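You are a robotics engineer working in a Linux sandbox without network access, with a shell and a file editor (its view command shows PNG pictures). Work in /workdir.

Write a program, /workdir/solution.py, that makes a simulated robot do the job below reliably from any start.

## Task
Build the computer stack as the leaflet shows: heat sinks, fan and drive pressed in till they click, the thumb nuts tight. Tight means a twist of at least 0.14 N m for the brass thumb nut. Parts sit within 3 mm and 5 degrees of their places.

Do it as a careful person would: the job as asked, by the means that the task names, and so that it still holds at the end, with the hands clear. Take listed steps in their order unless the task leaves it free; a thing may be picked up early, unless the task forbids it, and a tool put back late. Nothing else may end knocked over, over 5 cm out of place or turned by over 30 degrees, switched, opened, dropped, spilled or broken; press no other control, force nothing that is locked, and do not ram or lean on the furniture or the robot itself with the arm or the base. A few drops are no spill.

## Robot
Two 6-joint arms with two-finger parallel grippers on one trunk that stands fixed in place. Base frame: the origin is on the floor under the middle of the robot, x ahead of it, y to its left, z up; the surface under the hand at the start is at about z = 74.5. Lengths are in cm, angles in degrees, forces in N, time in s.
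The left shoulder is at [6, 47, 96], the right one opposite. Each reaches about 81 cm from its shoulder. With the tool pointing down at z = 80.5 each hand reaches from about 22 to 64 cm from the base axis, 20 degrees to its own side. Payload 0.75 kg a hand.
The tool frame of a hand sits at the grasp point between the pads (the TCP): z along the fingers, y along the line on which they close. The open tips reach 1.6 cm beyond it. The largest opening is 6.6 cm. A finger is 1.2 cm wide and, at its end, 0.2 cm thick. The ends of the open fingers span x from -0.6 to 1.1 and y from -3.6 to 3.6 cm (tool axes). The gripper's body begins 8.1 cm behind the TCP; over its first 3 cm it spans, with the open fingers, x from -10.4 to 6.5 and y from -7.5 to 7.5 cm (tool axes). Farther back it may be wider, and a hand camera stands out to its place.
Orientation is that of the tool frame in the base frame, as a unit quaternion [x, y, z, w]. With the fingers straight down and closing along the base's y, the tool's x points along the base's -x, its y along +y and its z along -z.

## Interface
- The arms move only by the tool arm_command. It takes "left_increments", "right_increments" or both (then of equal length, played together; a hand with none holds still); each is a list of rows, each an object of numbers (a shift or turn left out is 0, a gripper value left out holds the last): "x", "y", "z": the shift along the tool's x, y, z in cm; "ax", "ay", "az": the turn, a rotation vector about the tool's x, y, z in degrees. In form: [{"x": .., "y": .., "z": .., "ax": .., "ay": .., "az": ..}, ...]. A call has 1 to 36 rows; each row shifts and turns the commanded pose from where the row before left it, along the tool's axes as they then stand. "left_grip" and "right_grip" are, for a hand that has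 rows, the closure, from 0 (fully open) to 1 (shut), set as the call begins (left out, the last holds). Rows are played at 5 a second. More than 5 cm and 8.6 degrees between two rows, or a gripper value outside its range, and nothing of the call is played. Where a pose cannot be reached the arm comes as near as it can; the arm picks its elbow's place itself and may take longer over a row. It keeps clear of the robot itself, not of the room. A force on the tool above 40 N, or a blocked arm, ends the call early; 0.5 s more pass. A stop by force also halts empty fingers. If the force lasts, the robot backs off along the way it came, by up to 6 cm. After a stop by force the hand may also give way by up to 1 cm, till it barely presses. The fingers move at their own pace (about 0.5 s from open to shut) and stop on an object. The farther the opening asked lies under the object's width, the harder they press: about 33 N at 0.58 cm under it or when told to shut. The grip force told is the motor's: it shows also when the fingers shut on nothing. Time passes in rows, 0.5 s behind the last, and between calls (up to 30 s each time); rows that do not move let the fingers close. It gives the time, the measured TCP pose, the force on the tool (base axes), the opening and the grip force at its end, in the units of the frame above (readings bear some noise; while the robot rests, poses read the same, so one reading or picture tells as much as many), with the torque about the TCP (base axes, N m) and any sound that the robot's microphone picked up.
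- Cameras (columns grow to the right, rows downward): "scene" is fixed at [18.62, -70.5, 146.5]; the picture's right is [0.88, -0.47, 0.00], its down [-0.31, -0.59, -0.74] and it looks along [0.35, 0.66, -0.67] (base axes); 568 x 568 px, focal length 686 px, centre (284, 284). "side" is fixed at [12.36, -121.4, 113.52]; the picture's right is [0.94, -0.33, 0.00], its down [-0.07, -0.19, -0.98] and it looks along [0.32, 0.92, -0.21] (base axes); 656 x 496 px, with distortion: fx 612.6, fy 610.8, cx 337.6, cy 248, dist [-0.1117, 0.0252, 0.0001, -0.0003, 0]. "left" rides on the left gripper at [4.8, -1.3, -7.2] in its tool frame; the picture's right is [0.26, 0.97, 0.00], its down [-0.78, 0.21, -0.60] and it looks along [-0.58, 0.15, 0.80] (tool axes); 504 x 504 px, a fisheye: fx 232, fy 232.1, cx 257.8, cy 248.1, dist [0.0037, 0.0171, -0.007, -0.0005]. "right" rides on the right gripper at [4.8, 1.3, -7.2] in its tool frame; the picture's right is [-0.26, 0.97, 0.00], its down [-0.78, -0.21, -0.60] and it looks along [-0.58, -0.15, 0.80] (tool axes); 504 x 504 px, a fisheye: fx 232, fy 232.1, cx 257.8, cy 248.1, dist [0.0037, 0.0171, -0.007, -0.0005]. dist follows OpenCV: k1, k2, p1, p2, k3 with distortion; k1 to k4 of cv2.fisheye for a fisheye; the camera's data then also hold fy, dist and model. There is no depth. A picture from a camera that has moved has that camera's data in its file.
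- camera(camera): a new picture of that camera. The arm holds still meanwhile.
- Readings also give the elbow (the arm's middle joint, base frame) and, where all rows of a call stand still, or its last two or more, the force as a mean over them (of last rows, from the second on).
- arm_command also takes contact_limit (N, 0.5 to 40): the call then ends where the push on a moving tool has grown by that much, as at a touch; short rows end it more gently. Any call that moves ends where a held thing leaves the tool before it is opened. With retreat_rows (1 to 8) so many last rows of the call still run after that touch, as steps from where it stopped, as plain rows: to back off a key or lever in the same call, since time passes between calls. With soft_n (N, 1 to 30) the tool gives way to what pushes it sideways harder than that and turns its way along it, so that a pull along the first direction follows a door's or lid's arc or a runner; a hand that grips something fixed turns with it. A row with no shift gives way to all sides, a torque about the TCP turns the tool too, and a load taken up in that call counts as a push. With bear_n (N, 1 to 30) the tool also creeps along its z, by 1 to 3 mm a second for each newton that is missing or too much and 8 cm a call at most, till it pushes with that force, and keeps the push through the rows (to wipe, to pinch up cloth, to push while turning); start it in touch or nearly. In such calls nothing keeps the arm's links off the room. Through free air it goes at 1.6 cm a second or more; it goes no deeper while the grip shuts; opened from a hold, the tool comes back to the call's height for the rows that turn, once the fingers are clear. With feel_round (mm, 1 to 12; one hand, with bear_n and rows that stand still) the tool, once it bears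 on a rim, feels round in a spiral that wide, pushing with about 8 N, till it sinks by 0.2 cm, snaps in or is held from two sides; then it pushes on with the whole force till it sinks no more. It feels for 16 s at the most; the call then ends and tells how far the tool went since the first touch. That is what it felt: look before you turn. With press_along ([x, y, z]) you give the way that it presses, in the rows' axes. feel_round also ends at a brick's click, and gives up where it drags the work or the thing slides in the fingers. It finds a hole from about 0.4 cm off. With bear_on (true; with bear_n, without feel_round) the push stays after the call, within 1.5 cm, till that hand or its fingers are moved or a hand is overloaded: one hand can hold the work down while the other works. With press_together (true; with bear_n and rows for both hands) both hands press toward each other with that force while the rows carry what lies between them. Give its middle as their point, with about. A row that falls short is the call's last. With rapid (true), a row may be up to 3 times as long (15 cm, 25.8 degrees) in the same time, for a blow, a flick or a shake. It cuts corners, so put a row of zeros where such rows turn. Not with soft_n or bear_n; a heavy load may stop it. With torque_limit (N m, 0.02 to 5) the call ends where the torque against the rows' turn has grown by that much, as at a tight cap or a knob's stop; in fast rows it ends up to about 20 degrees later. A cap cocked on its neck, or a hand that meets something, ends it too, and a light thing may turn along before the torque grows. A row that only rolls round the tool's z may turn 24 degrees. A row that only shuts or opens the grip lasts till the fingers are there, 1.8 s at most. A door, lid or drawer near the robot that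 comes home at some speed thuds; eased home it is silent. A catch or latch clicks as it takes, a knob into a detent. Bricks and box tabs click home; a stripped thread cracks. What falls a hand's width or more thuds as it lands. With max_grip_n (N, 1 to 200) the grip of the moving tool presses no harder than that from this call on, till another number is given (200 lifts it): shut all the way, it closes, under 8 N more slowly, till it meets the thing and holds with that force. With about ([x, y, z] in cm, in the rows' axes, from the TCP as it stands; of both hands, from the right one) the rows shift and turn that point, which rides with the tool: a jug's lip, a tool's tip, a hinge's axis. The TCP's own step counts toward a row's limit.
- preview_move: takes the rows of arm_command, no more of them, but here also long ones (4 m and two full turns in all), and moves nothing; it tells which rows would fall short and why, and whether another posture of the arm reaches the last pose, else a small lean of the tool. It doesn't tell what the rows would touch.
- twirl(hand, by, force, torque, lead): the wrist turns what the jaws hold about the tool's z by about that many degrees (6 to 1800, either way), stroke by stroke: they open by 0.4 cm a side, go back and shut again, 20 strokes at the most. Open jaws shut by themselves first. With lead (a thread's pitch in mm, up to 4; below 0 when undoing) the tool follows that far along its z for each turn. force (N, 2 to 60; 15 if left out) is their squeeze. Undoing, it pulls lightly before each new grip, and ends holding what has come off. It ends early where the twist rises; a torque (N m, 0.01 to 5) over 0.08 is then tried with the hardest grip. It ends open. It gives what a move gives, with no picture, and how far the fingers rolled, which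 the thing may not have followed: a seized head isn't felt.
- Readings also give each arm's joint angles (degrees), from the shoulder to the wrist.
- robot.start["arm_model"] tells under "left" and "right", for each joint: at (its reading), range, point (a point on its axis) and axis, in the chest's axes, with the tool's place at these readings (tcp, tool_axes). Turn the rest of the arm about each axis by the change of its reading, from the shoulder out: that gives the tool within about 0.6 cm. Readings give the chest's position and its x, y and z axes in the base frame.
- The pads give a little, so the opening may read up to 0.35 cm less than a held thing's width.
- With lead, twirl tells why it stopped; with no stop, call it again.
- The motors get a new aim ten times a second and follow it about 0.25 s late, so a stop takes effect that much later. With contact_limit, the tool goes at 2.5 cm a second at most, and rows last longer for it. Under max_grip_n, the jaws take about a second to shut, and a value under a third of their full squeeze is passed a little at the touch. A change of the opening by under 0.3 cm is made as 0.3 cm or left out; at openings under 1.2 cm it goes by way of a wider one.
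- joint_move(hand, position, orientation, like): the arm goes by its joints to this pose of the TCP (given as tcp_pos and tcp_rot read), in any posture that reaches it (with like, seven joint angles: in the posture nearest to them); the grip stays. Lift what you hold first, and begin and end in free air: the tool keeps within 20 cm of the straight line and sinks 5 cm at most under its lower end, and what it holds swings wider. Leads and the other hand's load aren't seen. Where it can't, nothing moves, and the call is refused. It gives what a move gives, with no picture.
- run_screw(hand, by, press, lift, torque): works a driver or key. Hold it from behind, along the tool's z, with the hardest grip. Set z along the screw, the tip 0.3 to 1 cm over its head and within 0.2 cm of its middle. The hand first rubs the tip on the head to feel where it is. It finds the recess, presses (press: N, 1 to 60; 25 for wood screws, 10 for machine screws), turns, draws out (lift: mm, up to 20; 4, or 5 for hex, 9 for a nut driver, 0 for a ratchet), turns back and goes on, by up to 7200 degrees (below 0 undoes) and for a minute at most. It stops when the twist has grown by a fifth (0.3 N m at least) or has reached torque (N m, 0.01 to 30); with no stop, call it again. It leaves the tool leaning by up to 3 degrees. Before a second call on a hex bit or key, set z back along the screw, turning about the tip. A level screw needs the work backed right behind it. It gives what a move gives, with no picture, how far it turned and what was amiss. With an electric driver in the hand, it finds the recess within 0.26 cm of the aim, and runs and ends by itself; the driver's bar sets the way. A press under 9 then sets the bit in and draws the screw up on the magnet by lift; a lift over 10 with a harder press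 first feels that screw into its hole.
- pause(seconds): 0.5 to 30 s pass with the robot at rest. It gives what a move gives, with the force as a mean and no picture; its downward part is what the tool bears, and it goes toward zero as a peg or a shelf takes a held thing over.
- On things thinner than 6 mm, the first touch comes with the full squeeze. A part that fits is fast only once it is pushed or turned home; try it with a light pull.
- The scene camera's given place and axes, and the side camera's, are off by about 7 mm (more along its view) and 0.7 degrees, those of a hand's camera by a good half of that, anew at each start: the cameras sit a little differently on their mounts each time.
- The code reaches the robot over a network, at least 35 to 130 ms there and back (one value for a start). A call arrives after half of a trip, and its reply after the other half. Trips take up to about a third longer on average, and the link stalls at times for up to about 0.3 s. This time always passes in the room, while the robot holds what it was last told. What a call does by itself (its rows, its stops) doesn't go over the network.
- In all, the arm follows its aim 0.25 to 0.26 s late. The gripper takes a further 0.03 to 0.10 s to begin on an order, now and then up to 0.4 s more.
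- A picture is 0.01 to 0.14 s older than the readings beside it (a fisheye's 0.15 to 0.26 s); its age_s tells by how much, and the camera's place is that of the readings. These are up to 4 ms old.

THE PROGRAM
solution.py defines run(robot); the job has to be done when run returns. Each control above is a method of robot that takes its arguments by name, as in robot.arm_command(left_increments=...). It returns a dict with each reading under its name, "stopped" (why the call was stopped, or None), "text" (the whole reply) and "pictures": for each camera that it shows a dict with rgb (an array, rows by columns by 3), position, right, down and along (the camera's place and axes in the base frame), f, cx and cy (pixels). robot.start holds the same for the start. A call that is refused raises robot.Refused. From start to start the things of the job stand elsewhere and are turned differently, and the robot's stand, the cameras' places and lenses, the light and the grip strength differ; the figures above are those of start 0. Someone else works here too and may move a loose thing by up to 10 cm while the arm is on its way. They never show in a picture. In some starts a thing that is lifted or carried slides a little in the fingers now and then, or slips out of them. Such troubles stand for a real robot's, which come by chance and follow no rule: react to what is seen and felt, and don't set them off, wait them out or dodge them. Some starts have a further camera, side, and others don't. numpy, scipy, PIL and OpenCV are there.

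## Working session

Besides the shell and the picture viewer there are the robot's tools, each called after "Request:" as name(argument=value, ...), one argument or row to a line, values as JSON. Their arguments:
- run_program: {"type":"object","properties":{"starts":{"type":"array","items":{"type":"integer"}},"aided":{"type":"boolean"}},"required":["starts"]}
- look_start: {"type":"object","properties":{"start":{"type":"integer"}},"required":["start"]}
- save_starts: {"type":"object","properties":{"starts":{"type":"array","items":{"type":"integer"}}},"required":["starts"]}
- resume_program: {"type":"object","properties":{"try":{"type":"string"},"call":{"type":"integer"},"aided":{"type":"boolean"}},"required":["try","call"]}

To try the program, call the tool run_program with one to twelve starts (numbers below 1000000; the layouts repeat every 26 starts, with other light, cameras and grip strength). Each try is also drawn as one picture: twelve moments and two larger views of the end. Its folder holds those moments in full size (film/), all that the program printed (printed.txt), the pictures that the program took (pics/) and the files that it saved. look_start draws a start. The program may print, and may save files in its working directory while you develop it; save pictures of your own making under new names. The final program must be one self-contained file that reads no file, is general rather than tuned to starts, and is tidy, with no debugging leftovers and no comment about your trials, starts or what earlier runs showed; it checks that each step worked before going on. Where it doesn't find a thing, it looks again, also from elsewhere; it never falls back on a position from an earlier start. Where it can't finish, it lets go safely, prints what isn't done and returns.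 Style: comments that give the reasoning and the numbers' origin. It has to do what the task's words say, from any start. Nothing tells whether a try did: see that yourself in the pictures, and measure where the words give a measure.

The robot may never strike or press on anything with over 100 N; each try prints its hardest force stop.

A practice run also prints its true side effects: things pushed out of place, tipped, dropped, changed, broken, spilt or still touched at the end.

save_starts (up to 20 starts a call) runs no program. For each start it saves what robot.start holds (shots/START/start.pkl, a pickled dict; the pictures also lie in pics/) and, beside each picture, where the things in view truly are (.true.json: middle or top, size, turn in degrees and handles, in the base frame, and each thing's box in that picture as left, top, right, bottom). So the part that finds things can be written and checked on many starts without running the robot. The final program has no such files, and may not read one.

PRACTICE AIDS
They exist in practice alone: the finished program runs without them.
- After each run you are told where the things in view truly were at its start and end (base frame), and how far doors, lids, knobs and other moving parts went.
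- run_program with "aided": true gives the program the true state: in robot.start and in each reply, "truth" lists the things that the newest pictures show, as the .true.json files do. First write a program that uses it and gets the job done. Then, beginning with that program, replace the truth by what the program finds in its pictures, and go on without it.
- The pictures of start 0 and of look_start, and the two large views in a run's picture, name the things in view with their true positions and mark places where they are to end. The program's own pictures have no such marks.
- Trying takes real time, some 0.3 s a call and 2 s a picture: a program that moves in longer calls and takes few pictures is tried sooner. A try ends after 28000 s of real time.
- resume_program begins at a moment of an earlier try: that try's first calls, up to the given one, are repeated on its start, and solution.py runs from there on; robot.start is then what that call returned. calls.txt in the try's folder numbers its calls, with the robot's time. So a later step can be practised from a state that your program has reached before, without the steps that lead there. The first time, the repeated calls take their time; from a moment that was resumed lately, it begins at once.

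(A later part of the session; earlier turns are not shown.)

```bash
cd /workdir; cat src/g_scene.py src/h_plan.py
```

```text
# ---------------------------------------------------------------------------
# The scene: the table's top and the things on it
# ---------------------------------------------------------------------------

CELL = 0.25
GRID = np.dstack([*np.meshgrid(np.arange(16, 92, CELL), np.arange(-56, 72, CELL))])


def cells(points):
    return (np.asarray(points)[..., :2] - GRID[0, 0]) / CELL


def at_cells(layer, points):
    index = np.clip(np.rint(cells(points)), 0, np.array(layer.shape[1::-1]) - 1).astype(int)
    return layer[index[..., 1], index[..., 0]]


def raise_heights(heights, model, where):
    """Enters a model's solids into a layer of heights above the table."""
    for corners in model.corners():
        corners = apply(where, corners)
        first = np.maximum(np.floor(cells(corners).min(0)), 0).astype(int)
        last = np.ceil(cells(corners).max(0)).astype(int) + 1
        window = heights[first[1]:max(last[1], 0), first[0]:max(last[0], 0)]
        if window.size:
            inside = fill_hull(np.zeros(window.shape, np.uint8), cells(corners) - first)
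            np.maximum(window, inside * (corners[:, 2].max() - TABLE), out=window)
    return heights


class Floor:
    """Where the table is bare, how far this work place reaches and what else stands on it."""

    def __init__(self, overheads, things):
        ground = np.dstack([GRID, np.full(GRID.shape[:2], TABLE)])
        bare, white, yellow = np.zeros((3, *GRID.shape[:2]), bool)
        for overhead in overheads:
            source = overhead.pixels(ground).astype(np.float32)
            layers = (overhead.bare, overhead.grey & (overhead.value > 1.2),
                      overhead.classes["warm"])
            for total, layer in zip((bare, white, yellow), layers):
                total |= cv2.remap(layer.astype(np.uint8), source, None, cv2.INTER_NEAREST) > 0
        leaflet = self._leaflet(bare, white)
        # Yellow tape bounds the work place. It ends 2.5 cm short of the table's edge.
        pieces = ndimage.label(opened(bare & ~yellow & (leaflet == 0), 1.6 / CELL))[0]
        before_robot = pieces[np.abs(GRID - (38, 5)).max(-1) < 12]
        own = np.isin(pieces, before_robot[before_robot > 0])
        own = fill_hull(np.zeros(own.shape, np.uint8), cells(GRID[own])) > 0
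        self.station = grown(own, 3.5 / CELL) & (leaflet < 1)
        footprints = np.zeros(own.shape, np.float32)
        for thing in things:
            if thing.on_table:
                raise_heights(footprints, thing.model, thing.pose)
        clear = own & (bare | grown(footprints > 0, 1.0 / CELL))
        # Whatever else covers the table is the rack or the peg plate, 1.5 cm high at most.
        self.heights = np.maximum(1.5 * opened(~clear, 0.3 / CELL), leaflet).astype(np.float32)

    @staticmethod
    def _leaflet(bare, white):
        """The heights of the leaflet: 42 cm wide and 28 high, rising at up to 70 degrees.

        Its foot is the line with bare table before it and white paper behind it.
        """
        offsets = np.dstack([*np.meshgrid(*[np.arange(-92, 93) * CELL] * 2)])
        best = (-np.inf,)
        for yaw in np.arange(-40, 41, 2.5):
            depth, across = (offsets @ about_z(yaw)[:2, :2]).transpose(2, 0, 1)
            before, behind = ((np.abs(across) < 21) & (np.abs(depth - middle) < 0.75)
                              for middle in (-0.75, 0.75))
            score = sum(cv2.filter2D(layer.astype(np.float32), -1, kernel.astype(np.float32),
                                     borderType=cv2.BORDER_CONSTANT)
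                        for layer, kernel in ((bare, before - 1.0 * behind), (white, behind)))
            score[GRID[..., 0] < 45] = 0
            best = max(best, (score.max(), yaw, score.argmax()))
        _, yaw, cell = best
        depth, across = ((GRID - GRID.reshape(-1, 2)[cell]) @ about_z(yaw)[:2, :2]).T
        return (np.clip(2.7 * (depth + 0.3), 0, 28) * (np.abs(across) < 23)).T


class Scene:
    """Keeps the map up to date from the views."""

    def __init__(self, arms):
        self.map, self.floor = Map(arms), None
        # The frame's model takes in the parts as they are built into it.
        self.models = {kind: kind.model for kind in KINDS} | {FRAME: frame_model()}
        self.loose = {kind: kind.count for kind in KINDS}

    def all_of(self, kind):
        return [thing for thing in self.map.things if thing.kind is kind]

    def covers(self, view, place, radius, but=None):
        """The things that may hide some of a ball from the camera."""
        eye = view.camera[:3, 3]
        found = [(view.load.model, view.tool @ view.load.pose)] if view.load else []
        for thing in self.map.things:
            share = np.clip((thing.middle - eye) @ unit(place - eye), 0, length(place - eye))
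            gap = length(eye + share * unit(place - eye) - thing.middle)
            if thing is not but and gap < radius + thing.radius:
                found.append((thing.model, thing.pose))
        return found

    def track(self, view, thing):
        """Finds a known thing again. Returns None if too little of it can show in the view."""
        fit = self.map.fit(view, thing, self.covers(view, thing.middle, thing.radius, thing))
        sighting = fit.sighting()[0]
        if sighting.weights.sum() < min(0.5 * sighting.whole, 70):
            return None
        fit.search()
        found = fit.support > 0.42 and fit.surprise < 25
        NOTE("track", thing.kind.name, fit, found)  #DEV
        if found:
            self.map.accept(view, thing, fit)
        thing.misses = 0 if found else thing.misses + 1
        return found

    def update(self, view, search=False, reach=40):
        """Tracks the things in view, the large first, as they correct the camera's pose best.

        If one is missing, or on request, the view is searched for things not on the map.
        """
        eye = view.camera[:3, 3]
        for thing in sorted(self.map.things, key=lambda thing: -thing.radius):
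            if length(thing.middle - eye) < reach and self.track(view, thing) is False:
                search = True
                if thing.misses > 2:
                    self.map.remove(thing)
        if search:
            self.discover(view)

    def confirm(self, view, thing):
        """Whether a close view shows the thing about where the map has it. If not, it goes."""
        thing.misses += 1
        self.update(view, reach=max(24, length(thing.middle - view.camera[:3, 3]) + 1))
        if thing.misses and thing in self.map.things:
            self.map.remove(thing)
        return not thing.misses

    def discover(self, view):
        """Adds the things to the map that the view shows and the map lacks."""
        overhead = Overhead(view)
        hidden = np.zeros_like(overhead.free)
        for thing in self.map.things:
            if not thing.misses:
                hidden |= overhead.silhouette(thing.model, thing.pose)
        if view.load:
            hidden |= overhead.silhouette(view.load.model, view.tool @ view.load.pose)
        for kind in KINDS:
            known = sum(not thing.misses for thing in self.all_of(kind))
            if not self.loose[kind] or kind.count == known == 1:
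                continue
            for blob in overhead.blobs(kind, grown(hidden, 0.2 * overhead.scale)):
                place = overhead.places(blob.hull.mean(0), 1.0)
                if not at_cells(self.floor.station, place):
                    continue
                visible = overhead.free & ~hidden
                fit = recognise(kind, self.models[kind], blob, visible)
                if fit is None:
                    continue
                where = overhead.camera @ fit.pose
                overlap = blob.overlap(kind.model, where, visible)
                sighting = fit.sighting()[0]
                NOTE("new", kind.name, fit, overlap, blob.hue, where[:3, 3])  #DEV
                if fit.support > 0.55 and fit.expected > 0.7 * sighting.whole and (
                        kind not in SMALL_PARTS or overlap > 0.65):
                    self._enter(view, overhead, kind, fit)
                    hidden |= overhead.silhouette(fit.model, where)
                    if kind.count == 1:
                        break

    def _enter(self, view, overhead, kind, fit):
        """Puts a newly found thing on the map, resting as it must."""
        where, eye = view.camera @ fit.pose, view.camera[:3, 3]
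        shape = overhead.silhouette(kind.model, overhead.camera @ fit.pose)
        ring = grown(shape, 1.2 * overhead.scale) & ~grown(shape, 0.6 * overhead.scale)
        on_table = kind is FRAME or (kind not in BOARDS and overhead.bare[ring].mean() > 0.3)
        thing = Thing(kind, fit.model, where, on_table)
        if kind is MAIN:
            doubt = spread([3, 3, 1], 15)
        else:
            ray = thing.middle - eye
            level = (kind.size[0] if thing.lying else kind.size[2]) / 2 + (
                0 if on_table else RACK if kind in BOARDS else 0.6)
            axis = unit(where[:3, 2] * (1, 1, 0)) if thing.lying else UP
            thing.pose = pose(swing(where[:3, 2], axis) @ where[:3, :3],
                              eye + ray * (TABLE + level - eye[2]) / ray[2]
                              - axis * kind.size[2] / 2)
            doubt = spread([3, 3, 0.02], [0.2, 0.2, 15]) if on_table else spread(
                [3, 3, 0.4], [1.5, 1.5, 15])
        for lost in self.all_of(kind):
            if lost.misses and (kind.count == 1 or length(lost.middle - thing.middle) < 2):
                self.map.remove(lost)
        self.map.add(thing, doubt)
        again = self.map.fit(view, thing)
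        again.twist = to_twist(inverse(again.guess) @ fit.pose)
        self.map.accept(view, thing, again.refine())

    def take_in(self, views):
        """Maps the table and everything on it from a round of views."""
        self.floor = Floor([Overhead(view) for view in views], [])
        for view in views:
            self.update(view, search=True)
        self.floor = Floor([Overhead(view) for view in views], self.map.things)
        for thing in list(self.map.things):
            if not at_cells(self.floor.station, thing.middle):
                self.map.remove(thing)
# ---------------------------------------------------------------------------
# Planning: grasps, free places and ways that touch nothing
# ---------------------------------------------------------------------------

# The left arm builds, because the boards wait on its side. With the fingers straight down
# it can work, and hover over the posts, up to this distance from its shoulder.
UPRIGHT_REACH = 57.0

# How high above a part's underside the fingers' ends take it. They stay above the sockets'
# rims (0.5 and 0.4 cm) and reach 0.5 cm below the long boards.
GRIP_HEIGHT = {MAIN: 0.95, ADDON: -0.5, PANEL: -0.45, FAN: 0.62, DRIVE: 0.62, LARGE_SINK: 0.85,
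               SMALL_SINK: 0.75, LONG_SPACER: 1.9, SHORT_SPACER: 1.2, NUT: 0.3}
PLAY = 1.2   # how much wider than a thing the fingers open round it


def hand_points(opening):
    """Points on the fingers and on the gripper's body, in the tool's axes."""
    depth, along, across = np.meshgrid([0, 0.3, 0.6, 1, 1.5, 2, 2.6, 3.3, 4, 4.8, 5.6, 6.5],
                                       np.linspace(0, 1, 8), np.linspace(0, 1, 4))
    finger = np.stack([-0.12 - 0.365 * depth + along * (0.97 + 0.565 * depth),
                       opening / 2 + 0.1 * depth + across * (0.24 + 0.33 * depth),
                       TIP - depth], -1).reshape(-1, 3)
    body = np.stack(np.meshgrid(np.linspace(-10.4, 6.5, 12), np.linspace(-7.5, 7.5, 11),
                                [-8.1, -12, -16]), -1).reshape(-1, 3)
    outside = (body[:, 2] > -9) | (np.abs(body[:, 0] + 1.95) > 8)
    return np.vstack([finger, finger * (1, -1, 1), body[outside]])


def load_points(load):
    """Points on a held thing, in the tool's axes."""
    if load is None:
        return np.zeros((0, 3))
    shares = np.stack(np.meshgrid(*[np.linspace(-0.5, 0.5, 9)] * 2, [0, 1]), -1).reshape(-1, 3)
    return apply(load.pose, shares * load.kind.size)


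class Obstacles:
    """The height of everything on the table, widened by a near, a fair and a good margin."""

    MARGINS, COSTS = (0.25, 0.5, 1.25), (40, 4, 1.5)

    def __init__(self, scene, but=None, also=None):
        self.heights = scene.floor.heights.copy()
        if but is not None and not but.on_table:
            # What a thing rests on, the rack or the peg plate, isn't in the way of its grasp.
            under = raise_heights(np.zeros_like(self.heights), but.model, but.pose) > 0
            self.heights[grown(under, 2.5 / CELL) & (self.heights < 2)] = 0
        for thing in scene.map.things + [also]:
            if thing not in (but, None):
                raise_heights(self.heights, thing.model, thing.pose)
        self.layers = np.dstack([cv2.dilate(self.heights, disc(margin / CELL))
                                 for margin in self.MARGINS])

    def cost(self, tool, points):
        points = apply(tool, points)
        depths = (at_cells(self.layers, points) + TABLE - points[:, 2:]).max(0)
        return np.clip(depths / 0.3 + 0.3, 0, 1) @ self.COSTS

    def safe_height(self, tool, points):
        """The TCP's height at which the points pass 1 cm over everything."""
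        points = apply(tool, points)
        return tool[2, 3] + 1.0 + (at_cells(self.layers, points)[:, 2] + TABLE - points[:, 2]).max()

    def room(self):
        """For each cell, the distance to the nearest obstacle."""
        return cv2.distanceTransform((self.heights == 0).astype(np.uint8), cv2.DIST_L2, 5) * CELL


class Option:
    """A pose for an arm's tool, the width between its fingers there, and its cost."""

    def __init__(self, arm, tool, width, cost):
        self.arm, self.tool, self.width, self.cost = arm, tool, width, cost

    @property
    def opening(self):
        return min(self.width + PLAY, FULL_OPENING)


def best_option(options, obstacles, limit=30):
    """The cheapest option, with the costs of its clearance and its posture; or None."""
    best = None
    for option in sorted(options, key=lambda option: option.cost):
        if option.cost >= limit:
            break
        if option.arm.reaches(option.tool):
            option.cost += obstacles.cost(option.tool, hand_points(option.opening))
            if option.cost < limit:
                option.cost += option.arm.strain(option.tool)
            if option.cost < limit:
                best, limit = option, option.cost
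    return best


def pinch(stance, yaw, lean=0.0, side=0.0):
    """The tool's pose with the middle between the fingers' ends at a stance's origin."""
    rotation = tool_rotation(yaw, lean, side)
    # A leaning pad meets an upright side a little behind its end.
    return stance @ pose(rotation, -rotation @ (PAD_X, 0, TIP) + (
        about_z(yaw) @ (0.3 * np.sin(lean * DEG), 0, 0)))


def grasps(thing, arms):
    """The ways to take a thing. Upright ones of the building arm are the cheapest."""
    kind, builder = thing.kind, arms[0]
    stance = thing.pose @ shift(z=GRIP_HEIGHT[kind])
    if kind is MAIN:
        # The board lies too flat for its edges, so it is taken by its middle port.
        for yaw, lean, side in product((0, 180), range(-32, 33, 8), range(-20, 21, 5)):
            tool = pinch(stance @ shift(-0.85, -2.1), yaw, lean, side)
            yield Option(builder, tool, 1.4, (abs(lean) + 2 * abs(side)) / 8
                         + angle_between(tool[:3, 2], -UP) / 20)
    elif kind in BOARDS:
        for yaw, lean, side in product((0, 180), range(-16, 17, 4), (0, -2.5, 2.5, -5, 5)):
            yield Option(builder, pinch(stance, yaw, lean, side), kind.size[1],
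                         (abs(lean) + 3 * abs(side)) / 4)
    elif thing.lying:
        # Taken with the camera's side up and set down with it low, a tube comes to stand.
        stance = pose(about_z(heading(thing.pose[:3, 2])), thing.middle - 0.15 * UP)
        for arm, yaw, lean in product(arms, (0, 180), (-35, -30, 55, 60)):
            yield Option(arm, pinch(stance, yaw, lean), kind.size[0], (lean > 0) + lean / 100)
    else:
        for arm, yaw, lean in product(arms, range(0, 360, 15), (0, -10, *range(8, 50, 6))):
            askew = abs(wrap(yaw, 90)) if kind.period else 0
            width = np.abs(about_z(yaw)[:2, 1]) @ kind.size[:2] if kind.period else kind.size[0]
            lowest = 0.25 + 0.5 * np.sin(abs(lean) * DEG)
            tool = pinch(stance @ shift(z=max(lowest - GRIP_HEIGHT[kind], 0)), yaw, lean)
            direct = arm is builder and lean == askew == 0
            if askew < 40 and (kind is not DRIVE or askew < 20):
                yield Option(arm, tool, width, 6 * (not direct) + abs(lean) / 10 + askew / 4)


def resting_places(arm, builder, obstacles, keep_out):
    """Ways to set the held thing upright on free table that the building arm reaches well."""
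    load, room = arm.load, obstacles.room()
    room = np.minimum(room, cv2.distanceTransform((~keep_out).astype(np.uint8), cv2.DIST_L2, 5)
                      * CELL + 1.5) - length(load.kind.size[:2]) / 2
    spots, room = GRID[::8, ::8].reshape(-1, 2), room[::8, ::8].ravel()
    reach = np.linalg.norm(spots - builder.shoulder[:2], axis=1)
    usable = (room > 1.2) & (reach > 28) & (reach < UPRIGHT_REACH - 1)
    for spot, spare in zip(spots[usable], room[usable]):
        cost = length(spot - arm.tool[:2, 3]) / 15 + 1.5 * max(3.5 - spare, 0)
        for yaw in range(0, 360, 30):
            where = pose(about_z(yaw), (*spot, TABLE))
            yield Option(arm, where @ inverse(load.pose), arm.opening, cost)


def seats(arm, frame, place):
    """The tool's poses that put the held part at its place, one for each turn that fits."""
    load = arm.load
    for yaw in range(0, 360, load.kind.period or 15):
        tool = frame.pose @ pose(about_z(yaw), place) @ inverse(load.pose)
        # The camera should hang over the frame's middle, from where it sees most of it.
        aside = angle_between(tool[:3, 0] * (1, 1, 0), (frame.middle - tool[:3, 3]) * (1, 1, 0))
        option = Option(arm, tool, arm.opening - 0.3, aside / 60 * (load.kind not in BOARDS))
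        option.yaw = yaw
        yield option


def out_of_reach(where, builder):
    """How far the farthest post of a frame at this pose lies beyond the upright reach."""
    posts = apply(where, [(x, y, 0) for x, y in POSTS])
    return np.linalg.norm(posts[:, :2] - builder.shoulder[:2], axis=1).max() - UPRIGHT_REACH


def pulled(where, post, way):
    """The frame's pose after a post has been pulled some way.

    Friction acts some 7 cm from the frame's middle, so it swings in behind the post.
    """
    for step in np.tile(way / 5, (5, 1)):
        lever = where[:3, :3] @ (*post, 0)
        spin = turn(np.cross(lever, step) / (7.0 ** 2 + lever @ lever))
        where = pose(spin @ where[:3, :3], where[:3, 3] + lever + step - spin @ lever)
    return where


def trail(where, post, way, builder):
    """The poses, 1 cm apart, of a frame that is pulled until it is within reach; or None."""
    poses = [where]
    while out_of_reach(poses[-1], builder) > -0.8:
        if len(poses) > 26:
            return None
        poses.append(pulled(poses[-1], post, way))
    return poses


def plan_pull(scene, frame, builder):
    """The best pull: its grasp, its shift, the table that it sweeps and the parts there."""
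    obstacles, plans = Obstacles(scene, but=frame), []
    others = [(thing, raise_heights(np.zeros_like(obstacles.heights), thing.model, thing.pose) > 0)
              for thing in scene.map.things if thing is not frame]
    plate = np.array([(-7.5, -4.2, 0), (7.5, -4.2, 0), (7.5, 4.2, 0), (-7.5, 4.2, 0)])
    for post in POSTS:
        rest = Thing(FRAME, Model(), frame.pose)
        rest.model.solids = frame.model.solids[(frame.model.solids[:, :2] != post).any(1)]
        # The post is taken low, so that the pull can't tip the frame.
        stance = frame.pose @ shift(*post, PLATE_TOP + 1.1)
        grasp = best_option([Option(builder, pinch(stance, yaw, lean), 0.55, lean / 8)
                             for yaw in range(0, 360, 15) for lean in range(0, 36, 5)],
                            Obstacles(scene, but=frame, also=rest))
        inward = heading(builder.shoulder - frame.middle)
        for swerve in range(-70, 71, 10) if grasp else ():
            way = about_z(inward + swerve)[:, 0]
            poses = trail(frame.pose, post, way, builder)
            if poses is None:
                continue
            swept = np.zeros(obstacles.heights.shape, np.uint8)
            for gone, where in enumerate(poses):
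                margin = min(0.3 * gone, 1.5)
                fill_hull(swept, cells(apply(where, plate + np.sign(plate) * margin)))
            swept = swept > 0
            parts = [thing for thing, footprint in others if (footprint & swept).any()]
            fixed = np.count_nonzero(scene.floor.heights[swept]) * CELL ** 2
            cost = grasp.cost + len(poses) / 2 + 10 * fixed + sum(
                {MAIN: 15, ADDON: 500, PANEL: 500}.get(thing.kind, 6) for thing in parts)
            plans.append((cost, grasp, way * (len(poses) - 1), swept, parts))
    return min(plans, key=lambda plan: plan[0])[1:] if plans else None
```

```bash
cd /workdir; cat src/i_hands.py src/j_job.py; cat dev/harness.py dev/core.py dev/t4.py dev/fm.py
```

```text
# ---------------------------------------------------------------------------
# Looking, taking and setting down
# ---------------------------------------------------------------------------

# Places of the TCP from which the cameras see all of the work place past the fingers:
# x, y and the lean. At 21.5 cm over the table a picture covers 28 x 55 cm.
LOOKOUTS = {"left": [(35, 10, 0), (35, 37, 0), (45, 34, 0), (55, 36, 10), (55, 12, 16), (44, 10, 0)],
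            "right": [(35, -8, 0), (35, -26, 0), (45, -22, 0), (55, -25, 14), (53, -8, 18)]}
LOOKOUT_HEIGHT = 96.0
PARKING = {"left": (24, 44, 100), "right": (24, -38, 100)}


class Trouble(Exception):
    """A step didn't work out, and may be tried again."""


class Hands:
    """The two arms, working one at a time in the scene."""

    def __init__(self, robot):
        self.link = Link(robot)
        self.arms = [Arm(self.link, hand) for hand in ("left", "right")]
        self.builder, self.active = self.arms[0], None
        self.scene = Scene(self.arms)
        self.rounds = 0

    def wake(self):
        """Finds where each camera sits by its own fingers, against the bare table."""
        for arm in self.arms:
            arm.synchronise()
            self.park(arm)
        for arm in self.arms[::-1]:
            self.take_turn(arm)
            for x, y, lean in LOOKOUTS[arm.hand]:
                self.travel(arm, pose(tool_rotation(0, lean), (x, y, LOOKOUT_HEIGHT)))
                fit = Fit(Picture(self.link.shot(arm.hand)), finger_model(arm.opening),
                          inverse(arm.mount), spread(0.45, 0.3)).search()
                NOTE("track", "fingers", fit, True)  #DEV
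                if fit.support > 0.6:
                    arm.mount = inverse(fit.pose)
                    break

    def park(self, arm):
        self.travel(arm, pose(DOWN, PARKING[arm.hand]))

    def take_turn(self, arm):
        if self.active not in (arm, None):
            self.park(self.active)
        self.active = arm

    def look(self, arm):
        return View(arm, self.link.shot(arm.hand))

    def survey(self):
        """Looks over the whole work place, each time from slightly different places."""
        aside = about_z(137 * self.rounds) @ (3.0 * (self.rounds > 0), 0, 0)
        self.rounds += 1
        views = []
        for arm in sorted(self.arms, key=lambda arm: arm is not self.active):
            self.take_turn(arm)
            for x, y, lean in LOOKOUTS[arm.hand]:
                place = np.minimum((x, y, LOOKOUT_HEIGHT) + aside, (55, 99, 99))
                self.travel(arm, pose(tool_rotation(0, lean), place), FULL_OPENING)
                views.append(self.look(arm))
        self.scene.take_in(views)

    def find(self, kind):
        """A loose thing of this kind, the one that the building arm reaches best."""
        for _ in range(4):
            things = self.scene.all_of(kind)
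            if things:
                return min(things, key=lambda thing: 30 * (thing.misses + thing.setbacks)
                           + length(thing.middle - self.builder.shoulder))
            self.survey()
        raise Trouble(f"no {kind.name} can be seen")

    def travel(self, arm, target, opening=None):
        """Goes up as far as needed, across and down. A load is carried low."""
        start = arm.tool
        if self.scene.floor is None:
            height = LOOKOUT_HEIGHT - 1
        else:
            obstacles = Obstacles(self.scene)
            points = np.vstack([hand_points(arm.opening), hand_points(opening or arm.opening),
                                load_points(arm.load)])
            height = max(obstacles.safe_height(arm.forward(joints)[0], points) for _, joints
                         in arm.path(arm.joints, arm.within_reach(target), 1.5))
        stops = [at_height(where, height) for where in (start, target) if where[2, 3] < height - 0.2]
        if opening and opening > arm.opening and start[2, 3] < height - 0.2:
            self.go(arm, stops.pop(0))
        self.go(arm, *stops, target, opening=opening)

    def go(self, arm, *targets, **how):
        """A move that must neither be stopped nor lose the load."""
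        done = arm.move(*targets, **how)
        if arm.load and arm.opening < arm.load.width - 0.5:
            name, arm.load = arm.load.kind.name, None
            self.recover(arm)
            raise Trouble(f"the {name} slipped out of the fingers")
        if not done:
            self.recover(arm)
            raise Trouble("the arm was stopped")

    def recover(self, arm):
        """Rises straight up after a stop, and looks at what lies below."""
        arm.guess_command()
        arm.move(shift(z=max(88 - arm.tool[2, 3], 1)) @ arm.tool, learn=0)
        arm.synchronise()
        if not arm.load:
            arm.grip(FULL_OPENING)
            self.scene.update(self.look(arm), search=True)

    def settle(self, arm, target, tolerance):
        """Comes down to a target in free air until the tool stands closely over it."""
        corners = np.vstack([(PAD_X, 0, TIP), load_points(arm.load)])
        for tries in range(8):
            above = (0.45, 0.2, 0)[min(tries, 2)]
            self.go(arm, shift(z=above) @ target, step=1.0, learn=0.6)
            misses = apply(arm.tool, corners) - apply(target, corners)
            if not above and np.linalg.norm(misses[:, :2], axis=1).max() < tolerance:
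                break
        NOTE("settle", tries, np.linalg.norm(misses[:, :2], axis=1).max(), misses[0])  #DEV

    def pick(self, thing):
        """Takes a thing, after a close look, and lifts it clear. Returns the arm that holds it."""
        scene, seen_from = self.scene, None
        for _ in range(4):
            grasp = best_option(grasps(thing, self.arms), Obstacles(scene, but=thing))
            if grasp is None:
                thing.setbacks += 1
                raise Trouble(f"the {thing.kind.name} can't be reached")
            arm = grasp.arm
            if seen_from is not None and arm is self.active and angle_between(
                    seen_from[:3, 0], grasp.tool[:3, 0]) < 20:
                break
            self.take_turn(arm)
            hover = Obstacles(scene).safe_height(grasp.tool, hand_points(FULL_OPENING))
            seen_from = at_height(grasp.tool, max(hover, grasp.tool[2, 3] + 3))
            self.travel(arm, seen_from, FULL_OPENING)
            if not scene.confirm(self.look(arm), thing):
                raise Trouble(f"the {thing.kind.name} isn't where it was")
        NOTE("grasp", arm.hand, thing.kind.name, thing.middle, grasp.cost, angle_between(grasp.tool[:3, 2], -UP))  #DEV
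        top = thing.kind.size[2] - GRIP_HEIGHT[thing.kind]
        if thing.kind in (ADDON, PANEL):
            self.settle(arm, shift(z=0.4 + BOARD - GRIP_HEIGHT[thing.kind]) @ grasp.tool, 0.1)
        else:
            self.go(arm, at_height(grasp.tool, arm.tool[2, 3]), opening=grasp.opening, learn=0.6)
            self.go(arm, shift(z=top + 0.4) @ grasp.tool, step=1.5, learn=0.6)
        self.go(arm, grasp.tool, step=0.6, learn=0)
        if arm.tool[2, 3] - grasp.tool[2, 3] > 0.3:
            self.recover(arm)
            raise Trouble(f"the fingers didn't get down round the {thing.kind.name}")
        before = arm.tool
        arm.grip(0)
        NOTE("closed", arm.opening, grasp.width, to_twist(inverse(before) @ arm.tool))  #DEV
        if not 0.5 * grasp.width < arm.opening < grasp.width + 0.5:
            arm.grip(grasp.opening)
            thing.setbacks += 1
            self.recover(arm)
            raise Trouble(f"the fingers missed the {thing.kind.name}")
        scene.map.remove(thing)
        arm.load = Load(thing, inverse(arm.tool) @ thing.pose, arm.opening)
        self.go(arm, shift(z=2.5) @ grasp.tool, step=1.2, learn=0)
        arm.load.inspect(self.look(arm))
        return arm

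    def release(self, arm, opening, rise):
        """Takes the load off the arm's springs, opens the fingers and rises."""
        arm.move(arm.tool, learn=0)
        load, arm.load = arm.load, None
        where = arm.tool
        arm.grip(min(opening, FULL_OPENING))
        arm.move(shift(z=rise) @ where, step=1.5, learn=0)
        return load and where @ load.pose

    def set_down(self, arm, keep_out=None):
        """Stands the held thing on free table where the building arm can take it."""
        scene, load = self.scene, arm.load
        keep_out = np.zeros(GRID.shape[:2], bool) if keep_out is None else keep_out
        obstacles = Obstacles(scene)
        spot = best_option(resting_places(arm, self.builder, obstacles, keep_out), obstacles, 60)
        if spot is None:
            raise Trouble(f"there is no room to set the {load.kind.name} down")
        place = spot.tool @ load.pose
        self.travel(arm, shift(z=2.0) @ spot.tool)
        load.inspect(self.look(arm))
        tool = pose(swing((spot.tool @ load.pose)[:3, 2], UP)) @ spot.tool
        tool[:3, 3] += place[:3, 3] - (tool @ load.pose)[:3, 3]
        self.go(arm, shift(z=0.6) @ tool, step=1.0, learn=0.6)
        self.go(arm, shift(z=-0.05) @ tool, step=0.3, learn=0)
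        where = self.release(arm, spot.opening, 3.5)
        thing = Thing(load.kind, load.model, pose(about_z(heading(where[:3, 0])),
                                                  (*where[:2, 3], TABLE)), True)
        scene.map.add(thing, spread([0.4, 0.4, 0.02], [0.2, 0.2, 6]))
# ---------------------------------------------------------------------------
# The job
# ---------------------------------------------------------------------------

# The leaflet's steps: the part, its place in the frame's axes, and the height at which its
# underside meets the pins, the socket's rim or the post that guides it there.
ON_MAIN, ON_ADDON = MAIN_LEVEL + BOARD, ADDON_LEVEL + BOARD
STEPS = ([(MAIN, (0, 0, MAIN_LEVEL), MAIN_LEVEL + 0.5),
          (LARGE_SINK, (-1.0, 1.0, ON_MAIN), ON_MAIN + 0.5),
          (SMALL_SINK, (3.2, 0.2, ON_MAIN), ON_MAIN + 0.5)]
         + [(LONG_SPACER, (x, y, PLATE_TOP), POST_TOP) for x, y in POSTS]
         + [(ADDON, (0, 0, ADDON_LEVEL), POST_TOP),
            (FAN, (-2.3, 0, ON_ADDON), ON_ADDON + 0.4),
            (DRIVE, (2.7, 0, ON_ADDON), ON_ADDON + 0.4)]
         + [(SHORT_SPACER, (x, y, ON_ADDON), POST_TOP) for x, y in POSTS]
         + [(PANEL, (0, 0, PANEL_LEVEL), POST_TOP)]
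         + [(NUT, (x, y, PANEL_LEVEL + 0.3), POST_TOP) for x, y in POSTS])
CLICKING = (LARGE_SINK, SMALL_SINK, FAN, DRIVE)


class Job(Hands):
    """Builds the stack step by step."""

    def draw_frame_near(self):
        """Pulls the frame by a post until the building arm reaches all posts upright."""
        arm, scene = self.builder, self.scene
        for _ in range(14):
            frame = self.find(FRAME)
            if out_of_reach(frame.pose, arm) <= 0.5:
                return
            plan = plan_pull(scene, frame, arm)
            if plan is None:
                raise Trouble("the frame can't be reached")
            grasp, way, swept, parts = plan
            NOTE("pull", way, [part.kind.name for part in parts], grasp.cost, out_of_reach(frame.pose, arm))  #DEV
            if parts:
                self.set_down(self.pick(parts[0]), grown(swept, 1.0 / CELL))
                continue
            self.take_turn(arm)
            hold = inverse(frame.pose) @ grasp.tool
            self.travel(arm, at_height(grasp.tool, TABLE + POST_TOP + TIP + 1.5), grasp.opening)
            if not scene.confirm(self.look(arm), frame):
                continue
            tool = frame.pose @ hold
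            self.go(arm, at_height(tool, TABLE + POST_TOP + TIP + 0.5), step=1.0, learn=0.6)
            self.go(arm, tool, step=1.5, learn=0)
            arm.grip(0)
            before = arm.tool
            if arm.opening > 0.15:
                arm.move(shift(*way * min(1, 9 / length(way))) @ tool, step=0.7, learn=0)
            gone = arm.tool[:3, 3] - before[:3, 3]
            self.release(arm, grasp.opening, POST_TOP)
            frame.pose = pulled(frame.pose, (hold @ (PAD_X, 0, TIP, 1))[:2], gone * (1, 1, 0))
            scene.map.loosen(frame, spread([0.8, 0.8, 0], [0, 0, 7]))
            self.view_frame(arm, frame)
        raise Trouble("the frame didn't come within reach")

    def view_frame(self, arm, frame):
        """Looks at the whole frame with open fingers."""
        yaw = heading(frame.middle - arm.shoulder)
        self.travel(arm, pose(tool_rotation(yaw), frame.pose[:3, 3] + about_z(yaw) @ (2, 0, 13)),
                    FULL_OPENING)
        view = self.look(arm)
        self.scene.confirm(view, frame)
        return view

    def fetch(self, kind):
        """Gets a part into the building hand, by way of the table where need be."""
        for _ in range(4):
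            arm = self.pick(self.find(kind))
            lean = angle_between(arm.load.pose[:3, 2], -UP)
            if arm is self.builder and lean < (25 if kind in BOARDS else 5):
                return
            self.set_down(arm)
        raise Trouble(f"the {kind.name} couldn't be taken upright")

    def hover(self, kind, place, entry):
        """Brings the held part over its place, and returns the tool's pose with it seated."""
        arm, frame = self.builder, self.find(FRAME)
        seat = best_option(seats(arm, frame, place), Obstacles(self.scene), 200)
        if seat is None:
            raise Trouble(f"the {kind.name} can't be brought to its place as it is held")
        lookout = shift(z=(POST_TOP if kind in BOARDS else entry) - place[2] + 1.3) @ seat.tool
        if kind in BOARDS:
            # A board hides what is under it, so the frame is looked at from beside it.
            lookout = min((shift(*side * seat.tool[:3, 1] * (1, 1, 0)) @ lookout for side in (-11, 11)),
                          key=lambda where: length(arm.wrist(where)))
        self.travel(arm, lookout)
        view = self.look(arm)
        if not self.scene.confirm(view, frame):
            raise Trouble("the frame isn't where it was")
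        arm.load.inspect(view)
        tool = frame.pose @ pose(about_z(seat.yaw), place) @ inverse(arm.load.pose)
        if not kind.period:
            spin = about_z(heading(seat.tool[:3, 0]) - heading(tool[:3, 0]))
            tool = frame.pose @ pose(spin @ about_z(seat.yaw), place) @ inverse(arm.load.pose)
        if kind in BOARDS:
            self.go(arm, shift(z=POST_TOP - place[2] + 1.3) @ tool, step=2.5)
        if kind is MAIN:
            self.go(arm, shift(z=entry - place[2] + 1.3) @ tool, step=1.5)
        NOTE("seat", kind.name, seat.cost)  #DEV
        return tool

    def fit_part(self, kind, place, entry):
        arm = self.builder
        self.fetch(kind)
        tool = self.hover(kind, place, entry)
        depth = entry - place[2]
        self.settle(arm, shift(z=depth + 0.3) @ tool, 0.05)
        self.go(arm, shift(z=max(depth - 0.8, 0)) @ tool, step=0.3, learn=0)
        gap = arm.tool[2, 3] - tool[2, 3]
        NOTE("gap", kind.name, gap, depth)  #DEV
        if depth > 1:
            if gap > depth - 0.45:
                self.go(arm, shift(z=depth + 1) @ tool, step=1.0, learn=0)
                raise Trouble("not threaded")
            self.go(arm, shift(z=0.1) @ tool, step=0.8, learn=0)
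        clicks = self.link.clicks
        for push in (4, 10, 18, 26) if kind in CLICKING else (4,):
            self.go(arm, tool, step=0.3, push=push, learn=0)
            NOTE("gap", kind.name, arm.tool[2, 3] - tool[2, 3], push)  #DEV
            if self.link.clicks > clicks:
                break
        if kind is NUT:
            for _ in range(3):
                reply = self.link.call("twirl", hand=arm.hand, by=1440, force=15, torque=0.22, lead=0.8)
                NOTE("gap", kind.name, arm.tool[2, 3] - tool[2, 3], reply["text"][-300:])  #DEV
                if reply["stopped"]:
                    break
            arm.guess_command()
        self.release(arm, arm.load.width + 1.0, TABLE + POST_TOP + TIP + 2.0 - arm.tool[2, 3])
        if kind is NUT:
            arm.synchronise()
        arm.grip(FULL_OPENING)
        view, frame = self.look(arm), self.find(FRAME)
        self.scene.confirm(view, frame)
        check = Fit(view.picture, kind.model, inverse(view.camera) @ frame.pose @ shift(*place),
                    spread(0.15, 1.5), [(frame.model, inverse(view.camera) @ frame.pose)]).search()
        NOTE("check", kind.name, check)  #DEV
        frame.model.include(kind.model, *place)
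        self.scene.loose[kind] -= 1

    def build(self):
        self.wake()
        self.survey()
        for kind, place, entry in STEPS:
            for _ in range(3):
                try:
                    if not self.builder.load:
                        self.draw_frame_near()
                    self.fit_part(kind, place, entry)
                    break
                except Trouble as trouble:
                    NOTE("trouble", str(trouble))  #DEV
                    for arm in self.arms:
                        if arm.load:
                            self.set_down(arm)
            else:
                print("not done:", kind.name)
                break
        self.park(self.active)


def run(robot):
    Job(robot).build()
# development harness: solution.py execs this; src is snapshotted at the start of each try
exec(open('/workdir/dev/core.py').read())
sys.path.insert(0,'/workdir/dev'); from rec import Rec
import traceback
os.makedirs('fits',exist_ok=True)
_log=open('notes.txt','w'); _S=dict(n=0,t=0,pic=-1,truth=None,job=None)
def _f(x):
    if isinstance(x,Fit): return 'sup %.2f exp %.0f sur %.0f'%(x.support,x.expected,x.surprise)
    if isinstance(x,float) or isinstance(x,np.floating): return '%.2f'%x
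    if isinstance(x,list) and x and isinstance(x[0],Fit): return '(%.2f %.2f)'%(x[0].support,x[1].support)
    if isinstance(x,np.ndarray) and x.shape==(6,): return str(x[:3])+str((x[3:]/DEG).round(1))
    return str(x)
def NOTE(tag,*a):
    if tag=='call':
        r=a[1]; _S['t']=r['time']; extra=[l for l in r['text'].split('\n') if not l.startswith(('left','right','chest','time','truth'))]
        if not(extra or r['stopped']): return
        a=(a[0],r['stopped'],' | '.join(extra)[:400])
    rec=_S['rec']; n=len(rec.log)-1
    if tag in('load','check') or (tag=='track' and (not a[2] or (a[0]=='frame' and a[1].pose[2,3]<24))):
        try: cv2.imwrite(f'fits/{n:04d}_{tag}_{a[0].replace(" ","")}.jpg',label(draw([a[1]],300,gain=1.3),f'{n} {tag} {a[0][:7]} {a[1].support:.2f}'))
        except Exception as e: pass
    if tag=='check': a=a+(a[1].twist,)
    line=f"{n} t{_S['t']:.0f} {tag} "+' '.join(_f(x) for x in a)
    _log.write(line+'\n'); _log.flush()
    if tag=='trouble': print(line)
_run=run
def run(robot):
    rec=_S['rec']=Rec(robot); t0=time.time(); c0=time.process_time()
    try: (globals().get('experiment') or _run)(rec)
    except Exception: traceback.print_exc(file=sys.stdout)
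    print('calls',len(rec.log),'sim %.0f real %.0f cpu %.0f'%(_S['t'],time.time()-t0,time.process_time()-c0))
    for e in rec.log:
        for p in e[2].get('pictures',{}).values():
            p['rgb']=cv2.imencode('.jpg',np.ascontiguousarray(p['rgb'][...,::-1]),[1,96,cv2.IMWRITE_JPEG_SAMPLING_FACTOR,cv2.IMWRITE_JPEG_SAMPLING_FACTOR_444])[1]
    rec.save()
# loads the src modules into one namespace for offline work
import os
os.environ['OMP_NUM_THREADS']=os.environ['OPENBLAS_NUM_THREADS']='1'
import glob,pickle,sys,json,time
sys.path.insert(0,'/workdir')
for _f in sorted(glob.glob('/workdir/src/*.py')): exec(compile(open(_f).read(),_f,'exec'),globals())
from mont import mont
np.set_printoptions(precision=2,suppress=True,linewidth=200)
def draw(fits,sc=3,box=None,pic=None,gain=1.0):
    pic=pic or fits[0].picture
    S=[f.sighting()[0] for f in fits]
    px=np.vstack([s.pixels for s in S]+[np.zeros((0,2))])
    if box is None:
        if len(px): box=np.r_[px.min(0)-12,px.max(0)+12]
        else: box=[0,0,504,504]
    x0,y0,x1,y1=[int(v) for v in box]
    if sc>20: sc=sc/max(x1-x0,y1-y0)
    M=np.array([[sc,0,-(x0-.5)*sc-.5],[0,sc,-(y0-.5)*sc-.5]])
    rgb=255*(pic.rgb/255)**(1/gain)
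    im=cv2.warpAffine(np.ascontiguousarray(rgb[...,::-1]).astype(np.uint8),M,(int((x1-x0)*sc),int((y1-y0)*sc)),flags=cv2.INTER_CUBIC)
    for s in S:
        if len(s.pixels)<1: continue
        o,st=s.match(1.5)
        for p,a,b in zip(s.pixels@M[:,:2].T+M[:,2],o,st):
            cv2.circle(im,(int(p[0]*8),int(p[1]*8)),8,(0,220,0) if abs(a)<.7 and b>5 else (0,0,255),-1,cv2.LINE_AA,3)
    return im
def label(im,t):
    cv2.putText(im,t,(3,14),0,.45,(0,0,0),3); cv2.putText(im,t,(3,14),0,.45,(0,255,255),1); return im
def tpose(t): return pose(about_z(t['yaw']),[t['centre'][0],t['centre'][1],t['foot_top_z'][0]])
def rpose(r,h): return pose(Rotation.from_quat(r[h+'_tcp_rot']).as_matrix(),r[h+'_tcp_pos'])
MR=np.array([[.2564,.9666,0],[-.7759,.2056,-.5964],[-.5764,.1531,.8027]]).T
def mount0(h):
    R=MR if h=='left' else np.diag([1,-1,1])@MR@np.diag([-1,1,1])
    return pose(Rotation.from_matrix(R).as_matrix(),[4.83,-1.28 if h=='left' else 1.28,-7.25])

from scipy.optimize import least_squares
class Replay:
    """stands in for the robot: steps through a log"""
    def __init__(s,run):
        s.log=pickle.load(open(f'/workdir/runs/{run}/log.pkl','rb')); s.start=s.log[0][2]
        for e in s.log:
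            for p in e[2].get('pictures',{}).values():
                if p['rgb'].ndim<3: p['rgb']=cv2.imdecode(p['rgb'],1)[...,::-1]
        s.link=Link(s); s.arms={h:Arm(s.link,h) for h in('left','right')}
        for h,a in s.arms.items():
            f=Fit(Picture(s.start['pictures'][h]),finger_model(6.6),inverse(a.mount),spread(.45,.3)).search(); a.mount=inverse(f.pose); a.finger_support=f.support
        s.views=[]
        for e in s.log:
            if e[0]!='camera': s.link.readings=e[2]
            for h,p in e[2].get('pictures',{}).items():
                if h in s.arms and e[0] in('camera','start'):
                    v=View(s.arms[h],p); v.truth=e[2].get('truth'); v.opening=s.arms[h].opening; s.views.append(v)
        s.truth={(t['name'],tuple(t['centre'])):t for e in s.log for t in e[2].get('truth',[])}.values()
def grid(ims,cols,out='/workdir/v/a.png'):
    H=max(i.shape[0] for i in ims);W=max(i.shape[1] for i in ims)
    ims=[np.pad(i,((0,H-i.shape[0]),(0,W-i.shape[1]),(0,0))) for i in ims]
    while len(ims)%cols: ims.append(ims[0]*0)
    cv2.imwrite(out,np.vstack([np.hstack(ims[i:i+cols]) for i in range(0,len(ims),cols)]))
NAMES={'stack frame':'frame','vented top panel':'top panel','small fan':'fan','finned drive':'drive'}
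def compare(things,truth):
    out=[];used=set();errs=[]
    for t in truth:
        n=NAMES.get(t['name'],t['name']); c=[x for x in things if x.kind.name==n]
        b=min(c,key=lambda x:length(x.middle-t['centre']),default=None)
        if b is None or length((b.middle-t['centre'])[:2])>2: out.append(f"MISSING {n} {t['centre']} tilt {t['tilt']}"); continue
        used.add(b); errs.append(b.middle-t['centre']); tilt=angle_between(b.pose[:3,2],UP)
        dy=wrap(heading(b.pose[:3,0])-t['yaw'],b.kind.period) if b.kind.period else 0
        if abs(dy)>5 or abs(tilt-t['tilt'])>3 or abs(errs[-1][2])>.25: out.append(f"OFF {n} yaw {dy:.0f} tilt {tilt:.0f}/{t['tilt']} dz {errs[-1][2]:.2f}")
    out+=[f"EXTRA {x.kind.name} {x.middle.round(1)}" for x in things if x not in used and x.kind is not NUT]
    return f"nuts {sum(x.kind is NUT for x in things)} maxerr {np.abs(errs).max(0)} "+'; '.join(out)
def floor_im(sc,k=1):
    h=sc.floor.heights.copy(); im=np.dstack([(255-np.minimum(h*60,150)-h*3).astype(np.uint8)]*3); im[~sc.floor.station,0]//=2
    for t in sc.map.things:
        im[raise_heights(np.zeros_like(h),t.model,t.pose)>0]=(0,0,255) if t.kind is not NUT else (0,160,0)
    return np.ascontiguousarray(im.transpose(1,0,2)[::-1,::-1][40:,20:-40])
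TRACE=[]
def NOTE(*a): TRACE.append(a)
exec(open('/workdir/dev/core.py').read())
ims=[];ALL=[]
for run in sys.argv[1:]:
    r=Replay(run); V=[v for v in r.views if v.camera[2,3]>98][2:][:6]
    t0=time.time(); sc=Scene(r.arms.values()); TRACE.clear(); sc.take_in(V)
    print(run,'%.1fs'%(time.time()-t0),compare(sc.map.things,r.truth)); ims.append(label(floor_im(sc),run)); ALL+=[(run,)+t[:7] for t in TRACE]
pickle.dump(ALL,open('/tmp/trace.pkl','wb'))
grid(ims,3)
# fm.py cols glob...  -> montage of fits pictures
import sys,glob,cv2,numpy as np
from pathlib import Path
sys.path.insert(0,'/workdir'); from mont import mont
F=[f for g in sys.argv[2:] for f in sorted(glob.glob('/workdir/runs/'+g))]
c=int(sys.argv[1]); k=1500/c/300
cv2.imwrite('/workdir/v/a.png',mont([cv2.resize(cv2.imread(f),None,fx=min(k,1),fy=min(k,1),interpolation=cv2.INTER_AREA) for f in F[:c*6]],c)); print(len(F))
```

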